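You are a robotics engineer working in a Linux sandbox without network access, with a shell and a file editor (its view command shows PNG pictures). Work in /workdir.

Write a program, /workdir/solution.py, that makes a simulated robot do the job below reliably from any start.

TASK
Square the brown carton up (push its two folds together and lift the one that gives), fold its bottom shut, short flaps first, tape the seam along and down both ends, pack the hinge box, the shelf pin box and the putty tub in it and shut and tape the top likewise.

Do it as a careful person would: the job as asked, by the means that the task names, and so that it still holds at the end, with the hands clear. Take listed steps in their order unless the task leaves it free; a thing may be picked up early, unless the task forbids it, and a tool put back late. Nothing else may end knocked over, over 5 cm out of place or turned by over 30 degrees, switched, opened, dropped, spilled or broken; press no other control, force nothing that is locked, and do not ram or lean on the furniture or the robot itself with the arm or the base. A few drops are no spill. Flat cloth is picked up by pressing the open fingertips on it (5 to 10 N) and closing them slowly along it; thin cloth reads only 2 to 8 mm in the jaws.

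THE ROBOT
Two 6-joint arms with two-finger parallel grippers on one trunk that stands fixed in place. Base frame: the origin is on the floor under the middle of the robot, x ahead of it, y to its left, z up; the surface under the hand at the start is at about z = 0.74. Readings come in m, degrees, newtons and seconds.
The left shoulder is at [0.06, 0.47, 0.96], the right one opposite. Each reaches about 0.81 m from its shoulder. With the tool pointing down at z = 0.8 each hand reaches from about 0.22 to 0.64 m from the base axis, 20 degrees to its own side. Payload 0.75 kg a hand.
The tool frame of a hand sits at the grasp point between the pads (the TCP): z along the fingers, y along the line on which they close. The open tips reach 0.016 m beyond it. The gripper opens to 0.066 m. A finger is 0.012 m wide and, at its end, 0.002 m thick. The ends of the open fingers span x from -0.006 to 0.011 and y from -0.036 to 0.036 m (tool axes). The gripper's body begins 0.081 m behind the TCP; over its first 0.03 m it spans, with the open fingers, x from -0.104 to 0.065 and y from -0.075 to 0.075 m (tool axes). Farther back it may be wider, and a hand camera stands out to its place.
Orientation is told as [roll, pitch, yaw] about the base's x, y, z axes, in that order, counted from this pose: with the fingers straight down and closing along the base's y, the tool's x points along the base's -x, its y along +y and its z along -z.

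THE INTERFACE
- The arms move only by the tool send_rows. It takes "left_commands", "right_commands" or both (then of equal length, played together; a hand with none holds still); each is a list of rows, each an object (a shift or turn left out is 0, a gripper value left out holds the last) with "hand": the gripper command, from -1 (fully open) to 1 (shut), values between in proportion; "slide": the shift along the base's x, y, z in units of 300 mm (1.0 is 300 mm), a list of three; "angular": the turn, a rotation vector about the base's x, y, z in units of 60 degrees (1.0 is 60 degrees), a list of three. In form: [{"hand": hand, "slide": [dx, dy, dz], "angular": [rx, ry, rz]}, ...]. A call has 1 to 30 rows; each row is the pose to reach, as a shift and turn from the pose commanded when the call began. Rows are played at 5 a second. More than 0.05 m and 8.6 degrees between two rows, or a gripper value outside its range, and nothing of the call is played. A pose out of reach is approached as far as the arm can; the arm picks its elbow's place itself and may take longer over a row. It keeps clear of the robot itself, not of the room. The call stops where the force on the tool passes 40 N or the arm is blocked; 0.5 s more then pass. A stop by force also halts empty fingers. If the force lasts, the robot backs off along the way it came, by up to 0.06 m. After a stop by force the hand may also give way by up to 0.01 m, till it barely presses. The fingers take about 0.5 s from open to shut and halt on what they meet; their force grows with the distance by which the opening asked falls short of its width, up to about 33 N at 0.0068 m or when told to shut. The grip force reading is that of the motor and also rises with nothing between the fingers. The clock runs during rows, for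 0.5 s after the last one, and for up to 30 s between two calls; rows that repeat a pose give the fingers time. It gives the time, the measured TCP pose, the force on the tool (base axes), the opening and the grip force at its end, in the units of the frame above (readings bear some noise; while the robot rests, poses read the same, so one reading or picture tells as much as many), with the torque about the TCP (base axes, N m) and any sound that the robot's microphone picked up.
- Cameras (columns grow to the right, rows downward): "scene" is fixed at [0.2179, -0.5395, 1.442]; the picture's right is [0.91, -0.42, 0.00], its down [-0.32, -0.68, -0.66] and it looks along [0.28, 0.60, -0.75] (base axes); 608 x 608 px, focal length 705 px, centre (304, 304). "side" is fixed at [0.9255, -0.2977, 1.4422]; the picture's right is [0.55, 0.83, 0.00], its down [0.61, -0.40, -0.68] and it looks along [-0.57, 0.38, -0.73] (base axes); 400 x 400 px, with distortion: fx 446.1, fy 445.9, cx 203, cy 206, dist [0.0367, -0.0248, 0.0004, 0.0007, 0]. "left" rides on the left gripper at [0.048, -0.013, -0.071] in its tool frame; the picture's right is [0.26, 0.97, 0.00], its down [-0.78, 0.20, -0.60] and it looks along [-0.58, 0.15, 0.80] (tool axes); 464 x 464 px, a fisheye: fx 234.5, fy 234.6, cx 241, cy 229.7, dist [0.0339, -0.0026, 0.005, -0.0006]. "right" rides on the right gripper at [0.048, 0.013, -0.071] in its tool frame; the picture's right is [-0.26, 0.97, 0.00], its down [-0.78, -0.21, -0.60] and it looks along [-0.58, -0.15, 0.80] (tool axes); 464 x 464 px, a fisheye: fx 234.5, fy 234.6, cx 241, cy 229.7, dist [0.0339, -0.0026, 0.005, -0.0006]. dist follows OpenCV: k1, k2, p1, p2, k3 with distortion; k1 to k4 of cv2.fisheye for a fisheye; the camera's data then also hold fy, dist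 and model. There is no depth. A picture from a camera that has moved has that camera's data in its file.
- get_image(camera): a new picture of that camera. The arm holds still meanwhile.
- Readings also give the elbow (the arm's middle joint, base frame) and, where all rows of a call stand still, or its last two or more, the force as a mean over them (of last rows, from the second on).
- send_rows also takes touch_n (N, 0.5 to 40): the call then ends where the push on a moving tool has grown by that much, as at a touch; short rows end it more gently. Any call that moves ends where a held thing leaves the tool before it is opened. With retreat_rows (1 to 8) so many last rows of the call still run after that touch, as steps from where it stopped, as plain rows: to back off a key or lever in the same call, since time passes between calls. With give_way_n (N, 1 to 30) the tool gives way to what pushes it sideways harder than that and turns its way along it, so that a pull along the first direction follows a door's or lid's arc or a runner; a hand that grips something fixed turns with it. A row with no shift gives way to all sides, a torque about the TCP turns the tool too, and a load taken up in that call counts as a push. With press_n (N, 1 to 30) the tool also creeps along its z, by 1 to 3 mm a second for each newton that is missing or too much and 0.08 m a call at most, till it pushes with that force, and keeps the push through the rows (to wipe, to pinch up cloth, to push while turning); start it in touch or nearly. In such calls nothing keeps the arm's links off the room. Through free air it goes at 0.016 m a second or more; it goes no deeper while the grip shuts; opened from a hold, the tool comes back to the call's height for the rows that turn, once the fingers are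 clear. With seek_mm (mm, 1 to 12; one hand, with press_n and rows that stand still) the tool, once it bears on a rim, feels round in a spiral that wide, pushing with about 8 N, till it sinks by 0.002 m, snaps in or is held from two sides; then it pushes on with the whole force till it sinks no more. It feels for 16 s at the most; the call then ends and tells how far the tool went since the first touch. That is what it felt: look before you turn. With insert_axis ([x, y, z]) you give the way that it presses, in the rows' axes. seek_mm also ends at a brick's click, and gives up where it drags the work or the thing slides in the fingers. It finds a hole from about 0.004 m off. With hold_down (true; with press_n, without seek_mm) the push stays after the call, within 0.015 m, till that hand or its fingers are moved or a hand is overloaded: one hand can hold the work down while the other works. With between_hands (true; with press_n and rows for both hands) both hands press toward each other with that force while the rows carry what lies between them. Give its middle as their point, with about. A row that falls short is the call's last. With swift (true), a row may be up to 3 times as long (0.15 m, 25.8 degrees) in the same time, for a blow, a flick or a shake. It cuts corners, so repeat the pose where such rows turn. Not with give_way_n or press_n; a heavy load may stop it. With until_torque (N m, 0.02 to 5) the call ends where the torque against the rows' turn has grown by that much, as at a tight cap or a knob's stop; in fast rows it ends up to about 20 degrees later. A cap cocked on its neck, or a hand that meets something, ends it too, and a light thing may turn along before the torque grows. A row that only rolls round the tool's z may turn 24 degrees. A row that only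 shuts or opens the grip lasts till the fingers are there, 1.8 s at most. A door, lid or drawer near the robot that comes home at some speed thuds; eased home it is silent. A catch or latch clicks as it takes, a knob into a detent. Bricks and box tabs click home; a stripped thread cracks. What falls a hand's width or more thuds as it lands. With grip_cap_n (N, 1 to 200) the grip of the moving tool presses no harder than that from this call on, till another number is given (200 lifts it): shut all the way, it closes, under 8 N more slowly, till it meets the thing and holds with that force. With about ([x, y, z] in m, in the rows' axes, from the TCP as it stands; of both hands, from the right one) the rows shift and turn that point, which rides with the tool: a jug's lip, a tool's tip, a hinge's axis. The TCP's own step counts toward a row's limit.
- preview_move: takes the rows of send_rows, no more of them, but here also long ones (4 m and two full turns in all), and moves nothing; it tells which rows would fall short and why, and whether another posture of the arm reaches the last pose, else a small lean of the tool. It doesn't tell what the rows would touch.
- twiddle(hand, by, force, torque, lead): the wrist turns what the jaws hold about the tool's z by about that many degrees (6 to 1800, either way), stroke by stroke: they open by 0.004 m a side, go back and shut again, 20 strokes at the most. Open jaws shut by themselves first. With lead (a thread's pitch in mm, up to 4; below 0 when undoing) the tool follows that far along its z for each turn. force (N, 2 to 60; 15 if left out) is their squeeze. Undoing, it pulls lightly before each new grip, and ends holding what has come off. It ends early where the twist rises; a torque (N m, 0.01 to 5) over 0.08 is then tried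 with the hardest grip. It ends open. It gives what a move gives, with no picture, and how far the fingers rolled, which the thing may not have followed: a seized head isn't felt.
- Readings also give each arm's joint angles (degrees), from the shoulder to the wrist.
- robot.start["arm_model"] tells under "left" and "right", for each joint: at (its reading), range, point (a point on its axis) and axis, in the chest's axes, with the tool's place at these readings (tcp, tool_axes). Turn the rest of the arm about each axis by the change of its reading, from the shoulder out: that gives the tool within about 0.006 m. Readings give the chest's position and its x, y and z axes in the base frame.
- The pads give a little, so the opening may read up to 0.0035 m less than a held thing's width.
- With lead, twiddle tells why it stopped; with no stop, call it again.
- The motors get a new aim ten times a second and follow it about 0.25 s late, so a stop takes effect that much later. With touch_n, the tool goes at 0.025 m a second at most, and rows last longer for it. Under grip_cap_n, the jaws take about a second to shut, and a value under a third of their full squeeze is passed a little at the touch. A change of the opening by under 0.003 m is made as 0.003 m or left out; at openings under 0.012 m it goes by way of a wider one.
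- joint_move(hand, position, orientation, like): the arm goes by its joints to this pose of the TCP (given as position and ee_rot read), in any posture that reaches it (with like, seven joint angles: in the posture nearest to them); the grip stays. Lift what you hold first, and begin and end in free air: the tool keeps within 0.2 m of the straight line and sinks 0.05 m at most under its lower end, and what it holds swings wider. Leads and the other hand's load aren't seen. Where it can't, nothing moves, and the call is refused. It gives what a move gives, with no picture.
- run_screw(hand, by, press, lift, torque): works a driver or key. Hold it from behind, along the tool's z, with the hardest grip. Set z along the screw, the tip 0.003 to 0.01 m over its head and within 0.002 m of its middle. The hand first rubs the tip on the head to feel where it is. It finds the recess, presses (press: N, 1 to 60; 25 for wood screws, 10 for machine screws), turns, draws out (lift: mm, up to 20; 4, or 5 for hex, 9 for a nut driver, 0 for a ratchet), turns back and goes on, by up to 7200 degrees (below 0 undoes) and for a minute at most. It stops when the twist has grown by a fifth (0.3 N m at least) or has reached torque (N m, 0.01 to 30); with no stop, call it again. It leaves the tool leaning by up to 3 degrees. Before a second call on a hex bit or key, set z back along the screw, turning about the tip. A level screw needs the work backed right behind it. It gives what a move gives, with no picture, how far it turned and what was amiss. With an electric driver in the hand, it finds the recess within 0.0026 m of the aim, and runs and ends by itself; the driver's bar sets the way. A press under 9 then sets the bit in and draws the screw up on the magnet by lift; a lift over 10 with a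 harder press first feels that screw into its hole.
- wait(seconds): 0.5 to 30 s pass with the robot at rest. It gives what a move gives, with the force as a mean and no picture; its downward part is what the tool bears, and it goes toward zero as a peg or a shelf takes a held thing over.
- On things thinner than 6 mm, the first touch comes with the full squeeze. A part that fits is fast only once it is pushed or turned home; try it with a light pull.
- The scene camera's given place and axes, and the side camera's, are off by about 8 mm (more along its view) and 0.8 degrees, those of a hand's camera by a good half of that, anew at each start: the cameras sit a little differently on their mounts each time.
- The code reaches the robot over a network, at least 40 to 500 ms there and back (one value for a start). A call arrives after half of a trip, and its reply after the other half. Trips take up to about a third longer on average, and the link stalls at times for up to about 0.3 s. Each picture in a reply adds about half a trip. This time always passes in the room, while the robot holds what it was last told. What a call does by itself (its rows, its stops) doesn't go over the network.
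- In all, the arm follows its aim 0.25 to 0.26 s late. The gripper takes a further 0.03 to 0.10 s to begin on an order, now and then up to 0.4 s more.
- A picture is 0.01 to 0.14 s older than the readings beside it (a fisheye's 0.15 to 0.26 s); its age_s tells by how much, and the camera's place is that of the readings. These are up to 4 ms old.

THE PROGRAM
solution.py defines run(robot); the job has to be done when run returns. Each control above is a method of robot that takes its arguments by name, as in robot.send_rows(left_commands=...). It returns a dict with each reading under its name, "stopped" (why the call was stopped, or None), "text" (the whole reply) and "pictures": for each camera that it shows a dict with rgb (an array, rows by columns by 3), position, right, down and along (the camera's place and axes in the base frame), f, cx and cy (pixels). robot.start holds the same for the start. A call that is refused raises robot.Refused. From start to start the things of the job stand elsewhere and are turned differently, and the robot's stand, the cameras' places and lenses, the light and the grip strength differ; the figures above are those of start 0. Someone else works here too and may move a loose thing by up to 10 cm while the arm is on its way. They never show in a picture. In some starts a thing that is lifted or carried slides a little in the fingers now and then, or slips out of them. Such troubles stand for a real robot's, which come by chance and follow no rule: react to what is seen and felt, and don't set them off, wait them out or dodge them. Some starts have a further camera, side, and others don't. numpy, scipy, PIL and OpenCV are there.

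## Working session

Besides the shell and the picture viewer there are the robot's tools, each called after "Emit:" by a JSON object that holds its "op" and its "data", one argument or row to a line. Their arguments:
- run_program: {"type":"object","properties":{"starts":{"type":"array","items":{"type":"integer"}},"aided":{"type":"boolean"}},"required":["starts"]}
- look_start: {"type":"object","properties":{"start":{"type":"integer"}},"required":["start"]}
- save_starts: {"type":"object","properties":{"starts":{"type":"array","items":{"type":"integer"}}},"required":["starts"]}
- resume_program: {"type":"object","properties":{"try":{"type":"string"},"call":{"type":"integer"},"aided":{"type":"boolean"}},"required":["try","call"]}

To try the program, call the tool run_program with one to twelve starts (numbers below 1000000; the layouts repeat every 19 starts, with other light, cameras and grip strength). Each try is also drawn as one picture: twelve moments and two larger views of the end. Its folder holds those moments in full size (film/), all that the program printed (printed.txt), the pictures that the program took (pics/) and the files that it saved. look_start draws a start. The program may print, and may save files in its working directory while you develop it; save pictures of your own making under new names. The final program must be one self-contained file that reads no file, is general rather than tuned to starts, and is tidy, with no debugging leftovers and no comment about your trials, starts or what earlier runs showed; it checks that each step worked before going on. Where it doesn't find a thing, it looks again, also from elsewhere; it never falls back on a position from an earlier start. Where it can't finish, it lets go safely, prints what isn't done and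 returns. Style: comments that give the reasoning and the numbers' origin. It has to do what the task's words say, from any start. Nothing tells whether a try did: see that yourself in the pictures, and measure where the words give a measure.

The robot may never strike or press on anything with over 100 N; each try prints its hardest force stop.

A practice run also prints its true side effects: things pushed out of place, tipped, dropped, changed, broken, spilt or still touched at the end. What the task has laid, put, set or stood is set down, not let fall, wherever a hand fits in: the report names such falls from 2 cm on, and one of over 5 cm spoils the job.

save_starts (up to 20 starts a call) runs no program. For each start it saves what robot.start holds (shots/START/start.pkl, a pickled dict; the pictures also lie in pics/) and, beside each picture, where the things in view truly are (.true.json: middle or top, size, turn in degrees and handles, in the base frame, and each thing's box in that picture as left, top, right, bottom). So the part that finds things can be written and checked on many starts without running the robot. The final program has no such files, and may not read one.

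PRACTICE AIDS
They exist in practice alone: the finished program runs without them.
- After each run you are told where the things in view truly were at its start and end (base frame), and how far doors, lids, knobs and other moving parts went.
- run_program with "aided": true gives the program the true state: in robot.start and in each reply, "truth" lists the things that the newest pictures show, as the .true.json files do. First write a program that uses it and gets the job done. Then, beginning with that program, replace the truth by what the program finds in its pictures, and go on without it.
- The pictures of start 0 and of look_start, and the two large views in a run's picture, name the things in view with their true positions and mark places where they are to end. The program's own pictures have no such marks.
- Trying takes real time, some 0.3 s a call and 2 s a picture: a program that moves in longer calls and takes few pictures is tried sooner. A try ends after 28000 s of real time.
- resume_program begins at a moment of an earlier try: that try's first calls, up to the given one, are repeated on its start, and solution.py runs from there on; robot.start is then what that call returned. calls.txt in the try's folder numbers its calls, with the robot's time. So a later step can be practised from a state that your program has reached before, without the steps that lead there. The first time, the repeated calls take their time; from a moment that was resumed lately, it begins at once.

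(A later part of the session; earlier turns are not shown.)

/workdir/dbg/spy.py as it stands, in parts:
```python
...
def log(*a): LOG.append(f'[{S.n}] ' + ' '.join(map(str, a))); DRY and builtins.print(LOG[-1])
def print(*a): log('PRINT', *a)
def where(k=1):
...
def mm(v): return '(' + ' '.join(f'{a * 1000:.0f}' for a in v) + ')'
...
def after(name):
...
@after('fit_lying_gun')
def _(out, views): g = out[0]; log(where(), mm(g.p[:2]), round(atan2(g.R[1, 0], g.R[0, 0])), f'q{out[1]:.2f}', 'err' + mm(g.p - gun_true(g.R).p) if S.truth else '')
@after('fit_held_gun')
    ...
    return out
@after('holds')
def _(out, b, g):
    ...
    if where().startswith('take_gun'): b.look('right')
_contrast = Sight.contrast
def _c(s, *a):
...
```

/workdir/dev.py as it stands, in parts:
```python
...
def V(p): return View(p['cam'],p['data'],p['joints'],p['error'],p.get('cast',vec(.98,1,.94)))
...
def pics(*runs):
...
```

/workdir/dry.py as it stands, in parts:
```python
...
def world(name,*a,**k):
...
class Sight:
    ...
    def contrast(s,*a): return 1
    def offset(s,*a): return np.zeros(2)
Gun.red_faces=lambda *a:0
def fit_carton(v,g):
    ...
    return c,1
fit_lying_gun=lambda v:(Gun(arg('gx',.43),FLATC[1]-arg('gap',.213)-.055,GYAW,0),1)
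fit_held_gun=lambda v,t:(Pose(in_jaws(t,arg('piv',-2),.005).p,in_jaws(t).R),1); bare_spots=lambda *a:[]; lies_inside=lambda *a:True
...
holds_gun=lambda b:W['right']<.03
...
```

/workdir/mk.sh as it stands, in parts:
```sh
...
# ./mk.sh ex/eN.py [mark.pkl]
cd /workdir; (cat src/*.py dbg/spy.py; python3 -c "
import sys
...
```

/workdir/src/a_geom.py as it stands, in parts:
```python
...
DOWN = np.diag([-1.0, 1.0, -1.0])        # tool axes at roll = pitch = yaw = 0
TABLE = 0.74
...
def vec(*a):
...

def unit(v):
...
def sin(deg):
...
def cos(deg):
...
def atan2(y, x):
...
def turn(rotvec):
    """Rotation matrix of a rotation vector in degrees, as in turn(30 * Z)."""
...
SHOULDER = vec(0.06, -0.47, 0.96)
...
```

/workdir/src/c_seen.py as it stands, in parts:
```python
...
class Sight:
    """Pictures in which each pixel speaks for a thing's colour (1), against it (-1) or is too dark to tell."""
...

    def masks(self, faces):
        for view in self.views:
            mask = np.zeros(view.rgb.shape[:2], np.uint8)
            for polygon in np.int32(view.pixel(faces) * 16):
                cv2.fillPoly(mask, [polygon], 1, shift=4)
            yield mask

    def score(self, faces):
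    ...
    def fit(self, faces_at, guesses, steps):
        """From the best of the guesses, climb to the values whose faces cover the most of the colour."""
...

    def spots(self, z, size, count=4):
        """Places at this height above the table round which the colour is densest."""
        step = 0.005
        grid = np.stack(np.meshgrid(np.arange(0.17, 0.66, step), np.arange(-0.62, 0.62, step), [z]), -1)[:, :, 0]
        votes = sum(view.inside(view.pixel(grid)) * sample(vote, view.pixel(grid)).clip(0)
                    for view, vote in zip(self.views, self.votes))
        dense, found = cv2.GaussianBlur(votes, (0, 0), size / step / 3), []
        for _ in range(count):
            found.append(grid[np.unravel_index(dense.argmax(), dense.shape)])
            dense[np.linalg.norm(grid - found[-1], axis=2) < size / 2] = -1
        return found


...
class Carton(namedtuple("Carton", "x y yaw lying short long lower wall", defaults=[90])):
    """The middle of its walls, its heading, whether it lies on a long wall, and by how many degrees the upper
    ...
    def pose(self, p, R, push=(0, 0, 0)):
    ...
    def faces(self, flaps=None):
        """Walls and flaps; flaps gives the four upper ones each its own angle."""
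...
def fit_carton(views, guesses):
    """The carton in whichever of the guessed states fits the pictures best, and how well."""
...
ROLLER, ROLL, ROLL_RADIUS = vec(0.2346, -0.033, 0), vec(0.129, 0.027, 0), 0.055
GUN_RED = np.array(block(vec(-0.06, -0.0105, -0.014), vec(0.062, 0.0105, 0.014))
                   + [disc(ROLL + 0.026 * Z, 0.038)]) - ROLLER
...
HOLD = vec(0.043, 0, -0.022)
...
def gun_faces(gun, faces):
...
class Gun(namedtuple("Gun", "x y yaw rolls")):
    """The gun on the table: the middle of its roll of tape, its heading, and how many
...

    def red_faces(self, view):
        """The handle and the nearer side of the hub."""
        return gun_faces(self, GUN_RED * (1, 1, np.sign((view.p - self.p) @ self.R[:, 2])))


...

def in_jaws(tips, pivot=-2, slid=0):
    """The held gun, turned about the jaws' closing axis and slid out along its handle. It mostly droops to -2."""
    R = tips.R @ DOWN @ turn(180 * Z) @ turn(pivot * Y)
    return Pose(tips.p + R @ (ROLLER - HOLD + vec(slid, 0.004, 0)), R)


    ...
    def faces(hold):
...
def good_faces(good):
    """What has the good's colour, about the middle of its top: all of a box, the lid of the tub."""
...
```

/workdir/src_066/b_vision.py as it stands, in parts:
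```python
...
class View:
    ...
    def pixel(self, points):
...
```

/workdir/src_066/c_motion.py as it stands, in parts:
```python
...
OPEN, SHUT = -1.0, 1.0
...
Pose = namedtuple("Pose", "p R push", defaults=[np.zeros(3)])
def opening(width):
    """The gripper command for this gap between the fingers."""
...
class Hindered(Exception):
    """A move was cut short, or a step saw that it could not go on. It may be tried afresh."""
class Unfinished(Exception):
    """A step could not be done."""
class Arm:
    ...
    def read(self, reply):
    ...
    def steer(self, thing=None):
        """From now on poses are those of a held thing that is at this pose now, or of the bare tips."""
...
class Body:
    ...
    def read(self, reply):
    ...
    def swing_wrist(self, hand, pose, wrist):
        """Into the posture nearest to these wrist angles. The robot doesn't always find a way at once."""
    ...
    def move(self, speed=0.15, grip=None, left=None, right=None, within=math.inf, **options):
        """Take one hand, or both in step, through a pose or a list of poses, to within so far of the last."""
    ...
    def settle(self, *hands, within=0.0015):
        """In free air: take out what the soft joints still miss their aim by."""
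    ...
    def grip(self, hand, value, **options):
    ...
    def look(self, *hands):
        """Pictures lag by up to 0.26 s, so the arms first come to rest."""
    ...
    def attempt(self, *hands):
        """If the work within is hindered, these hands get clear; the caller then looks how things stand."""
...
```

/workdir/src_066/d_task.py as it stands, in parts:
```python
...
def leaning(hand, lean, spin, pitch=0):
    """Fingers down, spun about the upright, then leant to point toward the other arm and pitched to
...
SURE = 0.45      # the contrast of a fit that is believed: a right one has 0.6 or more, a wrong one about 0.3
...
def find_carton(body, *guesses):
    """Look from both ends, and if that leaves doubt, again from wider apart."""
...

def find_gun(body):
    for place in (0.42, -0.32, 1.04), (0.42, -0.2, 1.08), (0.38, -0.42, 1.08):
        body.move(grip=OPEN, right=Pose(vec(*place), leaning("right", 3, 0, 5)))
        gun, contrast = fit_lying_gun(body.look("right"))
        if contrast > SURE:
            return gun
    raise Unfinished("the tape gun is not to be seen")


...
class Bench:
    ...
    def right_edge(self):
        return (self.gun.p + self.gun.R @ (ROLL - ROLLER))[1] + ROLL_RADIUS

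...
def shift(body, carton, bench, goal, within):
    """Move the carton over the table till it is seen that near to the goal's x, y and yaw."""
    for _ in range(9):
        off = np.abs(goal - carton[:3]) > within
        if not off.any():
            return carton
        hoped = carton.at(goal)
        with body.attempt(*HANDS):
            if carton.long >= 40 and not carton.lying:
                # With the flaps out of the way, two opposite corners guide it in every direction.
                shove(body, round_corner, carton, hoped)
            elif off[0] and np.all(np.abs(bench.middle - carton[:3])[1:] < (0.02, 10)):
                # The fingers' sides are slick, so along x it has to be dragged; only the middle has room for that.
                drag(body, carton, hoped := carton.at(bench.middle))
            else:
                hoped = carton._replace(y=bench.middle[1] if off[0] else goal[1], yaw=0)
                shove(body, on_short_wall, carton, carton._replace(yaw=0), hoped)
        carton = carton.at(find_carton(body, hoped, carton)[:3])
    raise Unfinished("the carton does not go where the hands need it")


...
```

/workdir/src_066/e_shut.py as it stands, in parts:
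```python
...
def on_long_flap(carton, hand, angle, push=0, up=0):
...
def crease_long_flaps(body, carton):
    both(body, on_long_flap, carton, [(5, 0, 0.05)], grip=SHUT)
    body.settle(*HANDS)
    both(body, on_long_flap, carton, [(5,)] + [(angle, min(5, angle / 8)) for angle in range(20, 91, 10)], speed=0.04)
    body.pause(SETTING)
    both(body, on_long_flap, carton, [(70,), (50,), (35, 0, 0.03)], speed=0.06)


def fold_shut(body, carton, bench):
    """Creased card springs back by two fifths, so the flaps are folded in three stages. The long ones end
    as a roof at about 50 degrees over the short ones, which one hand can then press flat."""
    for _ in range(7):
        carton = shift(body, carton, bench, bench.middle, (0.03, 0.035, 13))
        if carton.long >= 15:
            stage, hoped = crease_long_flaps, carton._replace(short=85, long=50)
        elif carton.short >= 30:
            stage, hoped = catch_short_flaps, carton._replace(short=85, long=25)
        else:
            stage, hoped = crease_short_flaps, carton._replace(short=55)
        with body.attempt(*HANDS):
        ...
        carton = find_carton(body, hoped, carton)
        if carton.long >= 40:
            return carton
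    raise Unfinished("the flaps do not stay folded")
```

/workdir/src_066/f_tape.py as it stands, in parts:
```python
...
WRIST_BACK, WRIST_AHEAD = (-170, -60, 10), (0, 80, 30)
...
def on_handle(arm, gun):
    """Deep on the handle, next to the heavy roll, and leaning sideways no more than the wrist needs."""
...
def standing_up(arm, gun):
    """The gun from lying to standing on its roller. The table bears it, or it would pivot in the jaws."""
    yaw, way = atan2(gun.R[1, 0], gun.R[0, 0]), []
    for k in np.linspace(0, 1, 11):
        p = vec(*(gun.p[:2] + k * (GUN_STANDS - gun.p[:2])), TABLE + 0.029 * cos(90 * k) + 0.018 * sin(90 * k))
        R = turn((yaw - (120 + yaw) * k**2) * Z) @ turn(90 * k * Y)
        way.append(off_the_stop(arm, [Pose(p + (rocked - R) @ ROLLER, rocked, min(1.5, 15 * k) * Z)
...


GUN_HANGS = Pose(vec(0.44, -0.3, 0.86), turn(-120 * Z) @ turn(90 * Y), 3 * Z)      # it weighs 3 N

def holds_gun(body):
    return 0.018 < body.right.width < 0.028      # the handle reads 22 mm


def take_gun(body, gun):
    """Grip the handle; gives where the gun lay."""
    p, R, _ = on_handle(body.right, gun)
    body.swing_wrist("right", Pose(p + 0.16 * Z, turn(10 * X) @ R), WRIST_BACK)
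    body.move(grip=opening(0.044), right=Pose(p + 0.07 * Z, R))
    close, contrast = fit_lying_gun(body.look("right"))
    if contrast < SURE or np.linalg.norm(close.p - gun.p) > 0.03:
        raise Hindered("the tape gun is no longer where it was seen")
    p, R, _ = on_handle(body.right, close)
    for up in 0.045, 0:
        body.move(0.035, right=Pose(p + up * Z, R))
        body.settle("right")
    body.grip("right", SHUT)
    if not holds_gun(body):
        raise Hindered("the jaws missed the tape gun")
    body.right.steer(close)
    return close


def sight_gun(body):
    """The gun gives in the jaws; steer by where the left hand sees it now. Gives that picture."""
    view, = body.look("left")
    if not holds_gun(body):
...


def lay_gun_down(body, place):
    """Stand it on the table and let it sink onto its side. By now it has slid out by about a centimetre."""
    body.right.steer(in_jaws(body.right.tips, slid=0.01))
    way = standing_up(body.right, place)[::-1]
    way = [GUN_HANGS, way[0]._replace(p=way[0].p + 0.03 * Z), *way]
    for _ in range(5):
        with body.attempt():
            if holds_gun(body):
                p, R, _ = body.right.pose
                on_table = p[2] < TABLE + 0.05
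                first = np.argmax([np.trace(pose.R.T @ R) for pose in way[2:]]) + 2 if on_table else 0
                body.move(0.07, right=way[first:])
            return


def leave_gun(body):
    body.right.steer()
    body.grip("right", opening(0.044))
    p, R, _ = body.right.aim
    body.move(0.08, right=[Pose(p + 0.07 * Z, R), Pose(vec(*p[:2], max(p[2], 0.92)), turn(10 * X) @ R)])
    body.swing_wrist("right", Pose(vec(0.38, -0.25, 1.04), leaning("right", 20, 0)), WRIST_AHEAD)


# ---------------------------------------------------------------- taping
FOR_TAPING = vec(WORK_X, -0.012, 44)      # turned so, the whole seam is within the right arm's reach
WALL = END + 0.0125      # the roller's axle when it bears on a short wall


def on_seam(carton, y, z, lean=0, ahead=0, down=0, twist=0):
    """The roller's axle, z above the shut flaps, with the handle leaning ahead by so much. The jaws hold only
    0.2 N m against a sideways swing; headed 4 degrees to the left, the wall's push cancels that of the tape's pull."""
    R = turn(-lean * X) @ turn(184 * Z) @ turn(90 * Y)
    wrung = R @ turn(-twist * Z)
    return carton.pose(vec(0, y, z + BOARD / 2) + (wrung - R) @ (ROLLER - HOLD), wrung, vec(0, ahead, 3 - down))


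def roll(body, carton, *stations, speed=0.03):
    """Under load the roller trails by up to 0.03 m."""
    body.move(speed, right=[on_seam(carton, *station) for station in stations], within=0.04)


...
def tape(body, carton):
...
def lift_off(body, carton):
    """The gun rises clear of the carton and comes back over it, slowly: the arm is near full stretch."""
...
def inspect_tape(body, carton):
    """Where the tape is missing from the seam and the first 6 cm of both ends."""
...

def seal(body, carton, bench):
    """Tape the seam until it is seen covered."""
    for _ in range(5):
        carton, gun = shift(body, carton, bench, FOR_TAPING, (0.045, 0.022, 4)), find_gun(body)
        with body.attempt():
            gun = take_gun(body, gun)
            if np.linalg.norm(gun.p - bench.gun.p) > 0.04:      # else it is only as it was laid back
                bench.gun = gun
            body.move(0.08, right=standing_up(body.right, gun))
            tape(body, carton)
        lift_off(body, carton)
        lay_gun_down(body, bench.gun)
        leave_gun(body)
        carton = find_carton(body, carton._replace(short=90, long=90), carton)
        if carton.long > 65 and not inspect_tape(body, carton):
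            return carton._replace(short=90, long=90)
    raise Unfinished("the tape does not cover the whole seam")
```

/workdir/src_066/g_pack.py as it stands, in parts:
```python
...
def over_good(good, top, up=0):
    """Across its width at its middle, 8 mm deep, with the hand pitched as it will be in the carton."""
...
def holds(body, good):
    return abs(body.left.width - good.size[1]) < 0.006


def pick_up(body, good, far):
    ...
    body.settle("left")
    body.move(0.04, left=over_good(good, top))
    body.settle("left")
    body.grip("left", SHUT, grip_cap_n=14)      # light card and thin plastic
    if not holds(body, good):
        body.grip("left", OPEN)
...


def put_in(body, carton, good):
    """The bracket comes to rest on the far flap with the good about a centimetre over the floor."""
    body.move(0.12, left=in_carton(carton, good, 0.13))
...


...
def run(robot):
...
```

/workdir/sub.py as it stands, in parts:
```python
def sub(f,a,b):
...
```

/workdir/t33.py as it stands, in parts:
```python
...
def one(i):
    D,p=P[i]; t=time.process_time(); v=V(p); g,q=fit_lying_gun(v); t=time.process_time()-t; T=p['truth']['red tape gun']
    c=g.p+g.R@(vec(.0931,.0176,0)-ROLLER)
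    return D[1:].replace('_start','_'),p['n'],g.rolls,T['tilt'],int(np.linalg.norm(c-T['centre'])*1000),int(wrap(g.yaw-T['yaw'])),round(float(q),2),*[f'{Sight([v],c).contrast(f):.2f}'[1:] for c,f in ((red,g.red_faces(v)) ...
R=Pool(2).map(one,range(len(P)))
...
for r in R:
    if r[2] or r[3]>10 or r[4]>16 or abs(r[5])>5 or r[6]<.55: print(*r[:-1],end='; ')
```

```bash
cd /workdir && python3 - <<'E'
from sub import sub
import re
s=open('src/c_seen.py').read()
a=s.index('    def red_faces(self, view):'); b=s.index('def in_jaws(')
s=s[:a]+'''    def faces(self, view):
        """The handle and the nearer side of the hub."""
        return gun_faces(self, GUN_RED * (1, 1, np.sign((view.p - self.p) @ self.R[:, 2])))


def fit_lying_gun(views, ways_up):
    sight = Sight(views, red)
    # A red spot is on the hub, or 0.12 m behind it on the handle.
    guesses = [(x + behind * cos(yaw), y + behind * sin(yaw), yaw) for x, y, _ in sight.spots(TABLE + 0.05, 0.07)
               for yaw in range(-160, 200, 8) for behind in (0, 0.12)]
    guesses.sort(key=lambda guess: guess[2])
    fits = [Gun(*sight.fit(lambda x: Gun(*x, rolls).faces, half, (0.01, 0.01, 5)), rolls)
            for rolls in ways_up for half in np.array_split(guesses, 2)]
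    gun = max(fits, key=lambda fit: sight.score(fit.faces))
    return gun, sight.contrast(gun.faces)


'''+s[b:]
s=s.replace('''yaw) for x, y, _ in sight.spots(TABLE + 0.05, 0.07)
               for yaw in range(-160, 200, 8) for behind in (0, 0.12)]
    guesses.sort(key=lambda guess: guess[2])
''','''yaw)
               for yaw, behind, (x, y, _) in product(range(-160, 200, 8), (0, 0.12), sight.spots(TABLE + 0.05, 0.07))]
''')
open('src/c_seen.py','w').write(s)
sub('c_s','''    def masks(self, faces):
        for view in self.views:
            mask = np.zeros(view.rgb.shape[:2], np.uint8)
            for polygon in np.int32(view.pixel(faces) * 16):''','''    def masks(self, faces):
        """Faces are polygons in the base frame, or a function that gives those which a view can see."""
        for view in self.views:
            mask = np.zeros(view.rgb.shape[:2], np.uint8)
            for polygon in np.int32(view.pixel(faces(view) if callable(faces) else faces) * 16):''')
sub('c_s','''    def spots(self, z, size, count=4):''','''    def offset(self, faces):
        """How far across the table the thing is from where these faces are."""
        shifts = product(np.linspace(-0.06, 0.06, 5), repeat=2)
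        return np.linalg.norm(self.fit(lambda shift: faces + (*shift, 0), shifts, (0.01, 0.01)))

    def spots(self, z, size, count=4):''')
sub('d_','''def find_gun(body):
    for place in (0.42, -0.32, 1.04), (0.42, -0.2, 1.08), (0.38, -0.42, 1.08):
        body.move(grip=OPEN, right=Pose(vec(*place), leaning("right", 3, 0, 5)))
        gun, contrast = fit_lying_gun(body.look("right"))
        if contrast > SURE:
            return gun
    raise Unfinished("the tape gun is not to be seen")
''','''def find_gun(body, fallen=False):
    """One clear picture will do, but which way up a fallen gun lies takes them all: glare may hide its hub."""
    views = []
    for *place, pitch in (0.42, -0.32, 1.04, 5), (0.42, -0.2, 1.08, 5), (0.38, -0.42, 1.08, 5), (0.5, -0.3, 1.06, -15):
        body.move(grip=OPEN, right=Pose(vec(*place), leaning("right", 3, 0, pitch)))
        views += body.look("right")
        gun, contrast = fit_lying_gun(views[-1:], [0])
        if contrast > SURE and not fallen:
            return gun
    gun, contrast = fit_lying_gun(views, range(4))
    if contrast > 0.35:
        return gun
    raise Unfinished("the tape gun is not to be seen")
''')
sub('d_','''        return (self.gun.p + self.gun.R @ (ROLL - ROLLER))[1] + ROLL_RADIUS''','''        return self.gun.y + ROLL_RADIUS''')
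s=open('src/f_tape.py').read()
a=s.index('def holds_gun('); b=s.index('def sight_gun(')
s=s[:a]+'''def holds_gun(body):
    return 0.018 < body.right.width < 0.033      # the handle reads 22 mm by 28


def take_gun(body, gun, hold):
    """From above the handle, grip it in this way; gives where the gun lay."""
    p, R, _ = hold(body.right, gun)
    body.move(grip=opening(0.044), right=Pose(p + 0.07 * Z, R))
    close, contrast = fit_lying_gun(body.look("right"), [gun.rolls])
    if contrast < SURE or np.linalg.norm(close.p - gun.p) > 0.03:
        raise Hindered("the tape gun is no longer where it was seen")
    p, R, _ = hold(body.right, close)
    body.move(0.035, right=Pose(p + 0.045 * Z, R))
    body.settle("right")
    body.move(0.035, right=Pose(p - 0.002 * Z, R), within=0.012)
    # The tips may have met the table, and would jam on it as they shut.
    body.move(right=Pose(vec(*p[:2], body.right.pose.p[2] + 0.002), R))
    body.settle("right", within=0.0025)
    body.grip("right", SHUT)
    view, = body.look("right")
    if not holds_gun(body) or Sight([view], red).offset(close.faces(view)) > 0.016:
        raise Hindered("the jaws missed their place on the tape gun")
    return close


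'''+s[b:]
s=s.replace('''    yaw, way = atan2(gun.R[1, 0], gun.R[0, 0]), []
''','''    way = []
''').replace("turn((yaw - (120 + yaw) * k**2) * Z)","turn((gun.yaw - (120 + gun.yaw) * k**2) * Z)")
a=s.index('def lay_gun_down('); b=s.index('# ---------------------------------------------------------------- taping')
s=s[:a]+'''def lay_gun_down(body, place):
    """Stand it on the table and let it sink onto its side. By now it has slid out by about a centimetre."""
    body.right.steer(in_jaws(body.right.tips, slid=0.01))
    way = standing_up(body.right, place)[::-1]
    way = [GUN_HANGS, way[0]._replace(p=way[0].p + 0.03 * Z), *way]
    for _ in range(5):
        with body.attempt():
            if holds_gun(body):
                p, R, _ = body.right.pose
                on_table = p[2] < TABLE + 0.05
                first = np.argmax([np.trace(pose.R.T @ R) for pose in way[2:]]) + 2 if on_table else 0
                body.move(0.07, right=way[first:])
            return


def leave_gun(body):
    body.right.steer()
    with body.attempt("right"):
        body.grip("right", opening(0.044))
        p, R, _ = body.right.aim
        clear = p - 0.07 * R[:, 2]
        body.move(0.08, right=[Pose(clear, R), Pose(vec(*clear[:2], max(clear[2], 0.92)), turn(10 * X) @ R)])
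    body.swing_wrist("right", Pose(vec(0.38, -0.25, 1.04), leaning("right", 20, 0)), WRIST_AHEAD)


def from_above(arm, gun):
    """On the handle however the gun lies; beyond 0.53 m from the shoulder the hand has to lean outward."""
    p = gun.p + gun.R @ (HOLD[0] * X - ROLLER) - 0.016 * Z
    out = (p - SHOULDER) * (1, 1, 0)
    lean = np.interp(np.linalg.norm(out), (0.53, 0.59), (0, 14))
    return Pose(p, turn(lean * np.cross(unit(out), Z)) @ turn(gun.yaw * Z) @ DOWN)


def right_gun(body, gun):
    """Drag the gun to where there is room and, if need be, roll it over its edge to a little past its balance."""
    body.swing_wrist("right", Pose(vec(0.45, -0.32, 0.98), turn(gun.yaw * Z) @ DOWN), WRIST_AHEAD)
    p, R, _ = from_above(body.right, gun)
    body.move(right=Pose(p + 0.12 * Z, R))
    gun = take_gun(body, gun, from_above)
    # Upside down, that edge runs at 22 degrees to the handle and 5 cm beside the fingers.
    yaw, beside, angle = ((10, 0, 0), (10, 0.02, 50), (32, 0.05, 72), (10, 0.02, 50))[gun.rolls]
    places = np.linspace(gun[:3], (0.45, -0.31, yaw), 12)
    body.move(0.06, right=[from_above(body.right, Gun(*place, gun.rolls)) for place in places])
    p, R, _ = body.right.aim
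    edge, axis = vec(*p[:2], TABLE) - beside * turn(10 * Z) @ Y, turn(10 * Z) @ X
    body.move(0.03, right=[Pose(edge + turn(a * axis) @ (p - edge), turn(a * axis) @ R) for a in np.linspace(0, angle, 12)])


def fetch_gun(body, bench, fallen):
    """Grip the gun for use; gives where it lay."""
    for _ in range(9):
        gun = find_gun(body, fallen)
        with body.attempt():
            # The wrist's range allows this much.
            if gun.rolls or not (-25 < gun.yaw < 40 and 0.33 < gun.x < 0.55):
                fallen = True
                right_gun(body, gun)
            else:
                p, R, _ = on_handle(body.right, gun)
                body.swing_wrist("right", Pose(p + 0.16 * Z, turn(10 * X) @ R), WRIST_BACK)
                gun = take_gun(body, gun, on_handle)
                if not fallen and np.linalg.norm(gun.p - bench.gun.p) > 0.04:      # someone wants it there
                    bench.gun = gun
                return gun
        leave_gun(body)
    raise Unfinished("the tape gun cannot be taken up")


'''+s[b:]
a=s.index('def seal(')
s=s[:a]+'''def seal(body, carton, bench):
    """Tape the seam until it is seen covered and the gun is back in its place."""
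    covered = fallen = False
    for _ in range(8):
        if not covered:
            carton = shift(body, fold_shut(body, carton, bench), bench, FOR_TAPING, (0.045, 0.022, 4))
        gun = fetch_gun(body, bench, fallen)
        with body.attempt():
            body.right.steer(gun)
            body.move(0.08, right=standing_up(body.right, gun))
            if not covered:
                tape(body, carton)
        lift_off(body, carton)
        lay_gun_down(body, bench.gun)
        fallen = not holds_gun(body)
        leave_gun(body)
        carton = find_carton(body, carton._replace(short=90, long=90), carton)
        covered = carton.long > 65 and not inspect_tape(body, carton)
        if covered and not fallen:
            return carton._replace(short=90, long=90)
    raise Unfinished("the tape does not cover the whole seam")


'''
open('src/f_tape.py','w').write(s)
sub('e_','''    for _ in range(7):
        carton = shift(body''','''    for _ in range(9):
        if carton.long >= 45:
            return carton
        carton = shift(body''')
sub('e_','''        if carton.long >= 40:
            return carton
''','')
sub('e_','''for angle in range(20, 91, 10)], speed=0.04)
''','''for angle in range(20, 91, 10)], speed=0.04)
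    # Stiff card keeps the tips high; they get 0.7 N more for each millimetre of that.
    body.move(**{hand: on_long_flap(carton, hand, 90, np.clip(5 + 700 * (arm.pose.p - arm.aim.p)[2], 5, 10))
                 for hand, arm in body.arms.items()})
''')
sub('g_','''    return abs(body.left.width - good.size[1]) < 0.006''','''    """A box that has tumbled is held across its height."""
    return any(abs(body.left.width - size) < 0.006 for size in good.size[1:])''')
sub('g_','''    body.move(0.04, left=over_good(good, top))
    body.settle("left")
    body.grip("left", SHUT, grip_cap_n=14)      # light card and thin plastic
    if not holds(body, good):''','''    body.move(0.04, left=over_good(good, top), within=0.007)
    body.settle("left", within=0.002)
    body.grip("left", SHUT, grip_cap_n=14)      # light card and thin plastic
    if not holds(body, good) or Sight(body.look("left"), good.colour).offset(top.p + good_faces(good) @ top.R.T) > 0.014:''')
sub('g_','''                    put_in(body, carton, good)
''','''                    view = body.look("right")
                    if Sight(view, card).offset(carton.faces()) > 0.012:      # someone has moved it
                        carton, _ = fit_carton(view, [carton])
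                    put_in(body, carton, good)
''')
s=open('dbg/spy.py').read()
a=s.index("@after('holds')"); b=s.index("_contrast = Sight.contrast"); s=s[:a]+'''_offset = Sight.offset
def _o(s, *a):
    q = _offset(s, *a)
    if q > .007: log('  offset', where(), f'{q * 1000:.0f}')
    return q
Sight.offset = _o
'''+s[b:]
s=s.replace("def _(out, views): g = out[0]; log(where(), mm(g.p[:2]), round(atan2(g.R[1, 0], g.R[0, 0])),","def _(out, views, ways): g = out[0]; log(where(), mm(g[:2]), round(g.yaw), f'r{g.rolls}/{len(views)}',")
open('dbg/spy.py','w').write(s)
s=open('dry.py').read().replace("fit_lying_gun=lambda v:","fit_lying_gun=lambda v,w:").replace("np.zeros(2)\nGun.red_faces","0\nGun.faces"); open('dry.py','w').write(s)
s=open('t33.py').read()
s=re.sub(r",\*\[f'.*?\],p\['tag'\]",",p['tag']",s).replace("fit_lying_gun(v)","fit_lying_gun([v],[0])").replace("if r[2] or r[3]>10 or r[4]>16 or abs(r[5])>5 or r[6]<.55: print(*r[:-1],end='; ')","if (r[3]>10 or r[4]>16 or abs(r[5])>5) and r[6]>.4 or r[6]<.55 and r[7]=='t': print(*r[:-1],end='; ')")
open('t33.py','w').write(s)
E
timeout 500 python3 t33.py 053 054 064 065 066 2>&1 | tail -4 | cut -c1-700; ./mk.sh ex/none.py; python3 dsum.py 'gun|seal|tape' 'y=-.07 g=23' 'y=.03 g=-10'
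```

```text
122 median q 0.77 time 0.2
54_8 25 0 0 183 -179 0.56 f; 54_8 173 0 0 183 179 0.59 f; 54_8 300 0 176 185 -177 0.73 f; 54_8 303 0 176 208 178 0.53 f; 54_8 306 0 176 201 -179 0.51 f; 64_8 25 0 0 182 179 0.54 f; 64_8 140 0 0 180 -179 0.56 f; 65_8 25 0 0 182 -179 0.56 f; 65_8 136 0 0 178 178 0.58 f; 65_8 352 0 0 184 178 0.63 f; 66_16 429 0 90 32 -19 0.56 f; 
y=-.07 g=23 | R lim6 0@lay_gun_d:11, R lim5 4@leave_gun:6, R elbow 38@inspect_t:2, Rbracket/placard 10@inspect_t:2
y=.03 g=-10 | R elbow 38@inspect_t:2, Rbracket/placard 10@inspect_t:2
```

```bash
cd /workdir && python3 - <<'E'
s=open('src/c_seen.py').read()
a=s.index('def fit_lying_gun('); b=s.index('    gun = max(fits, key=lambda fit: sight.score(fit.faces))')
s=s[:a]+'''def fit_lying_gun(views, ways_up):
    sight, fits = Sight(views, red), []
    spots = sight.spots(TABLE + 0.055, 0.07)
    for rolls in ways_up:
        # A red spot is the hub or, if the gun is on edge, the handle 0.12 m behind or before it.
        for behind, yaws in ((0.12, 180), (-0.12, 180)) if rolls % 2 else ((0, 360),):
            guesses = [(x + behind * cos(yaw), y + behind * sin(yaw), yaw - 180 * (behind <= 0))
                       for x, y, _ in spots for yaw in range(20, 20 + yaws, 8)]
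            fits.append(Gun(*sight.fit(lambda x: Gun(*x, rolls).faces, guesses, (0.01, 0.01, 5)), rolls))
'''+s[b:]
open('src/c_seen.py','w').write(s)
E
timeout 500 python3 t33.py 053 054 064 065 066 2>&1 | tail -4 | cut -c1-500; echo; python3 - <<'E'
from dev import *
for r,ns in ('054_start8',(300,303,306)),('066_start16',(423,426,429)),('065_start8',(25,28)),('065_start8',(352,355)):
    P=[p for D,p in pics(r) if p['n'] in ns]; g,q=fit_lying_gun([V(p) for p in P],range(4)); T=P[0]['truth']['red tape gun']
    print(r,np.array(g),round(q,2),(g.p+g.R@(vec(.0931,.0176,0)-ROLLER)-T['centre'])*1000,T['yaw'],T['tilt'])
E
cat > t34.py <<'E'
exec(open('dry.py').read().split("if __name__")[0])
G=Gun(*map(float,sys.argv[1].split(',')[:3]),int(sys.argv[1].split(',')[3])); fit_lying_gun=lambda v,w:(G,1)
def main(b):
    world('roll'); world('carton',Carton(.376,-.012,44,False,90,50,0)); find_gun(b); right_gun(b,G); leave_gun(b)
run(fake)
E
for a in .555,-.26,119,1 .5,-.3,-150,2 .35,-.3,190,0 .5,-.4,-90,1 .58,-.2,140,1; do echo "$a:" $(python3 t34.py $a 2>&1 | cut -d' ' -f2- | sed 's/<main:1//' | cut -c1-90 | head -7); done
```

```text
122 median q 0.77 time 0.1

054_start8 [  0.2   -0.17 180.13   3.  ] 0.6 [-187.47   22.24   19.29] -3.0 176
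066_start16 [  0.55  -0.25 118.95   1.  ] 0.74 [-1.14  5.92  1.27] 119.0 90
065_start8 [ 0.43 -0.29 -6.61  0.  ] 0.65 [ 1.13 -0.44  0.  ] -6.0 0
065_start8 [ 0.43 -0.32 -5.32  3.  ] 0.52 [ -2.11 -17.98  17.29] -6.0 0
.555,-.26,119,1:
.5,-.3,-150,2: jump:7<swing_wrist:4 R lim7 4 right_gun:4 R lim7 4 take_gun:3<right_gun:5 R lim7 5 take_gun:8<right_gun:5 R lim7 5 take_gun:10<right_gun:5 R lim7 5, Rcam/placard 4 take_gun:12<right_gun:5 R lim7 5, Rcam/placard 5 grip:1<take_gun:14 R lim7 5, Rcam/placard 5
.35,-.3,190,0: jump:7<swing_wrist:4 R lim7 6 right_gun:4 R lim7 8
.5,-.4,-90,1:
.58,-.2,140,1: right_gun:4 R elbow 36, Rfinger/placard -20, Rrail/placard -4 take_gun:3<right_gun:5 R elbow 41, Rrail/placard -19, Rcam/placard 7, Rfinger/placard -21 take_gun:8<right_gun:5 Rrail/placard -26, Rcam/placard 2, Rwrist/placard 5, Rfinger/placar take_gun:10<right_gun:5 Rrail/placard -35, Rcam/placard 2, Rwrist/placard -1, Rfinger/plac take_gun:12<right_gun:5 Rrail/placard -35, Rcam/placard 2, Rwrist/placard -1, Rfinger/plac grip:1<take_gun:14 Rrail/placard -35, Rcam/placard 2, Rwrist/placard -1, Rfinger/placard - right_gun:9 Rrail/placard -35, Rcam/placard 2, Rwrist/placard -1, Rfinger/placard -16
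```

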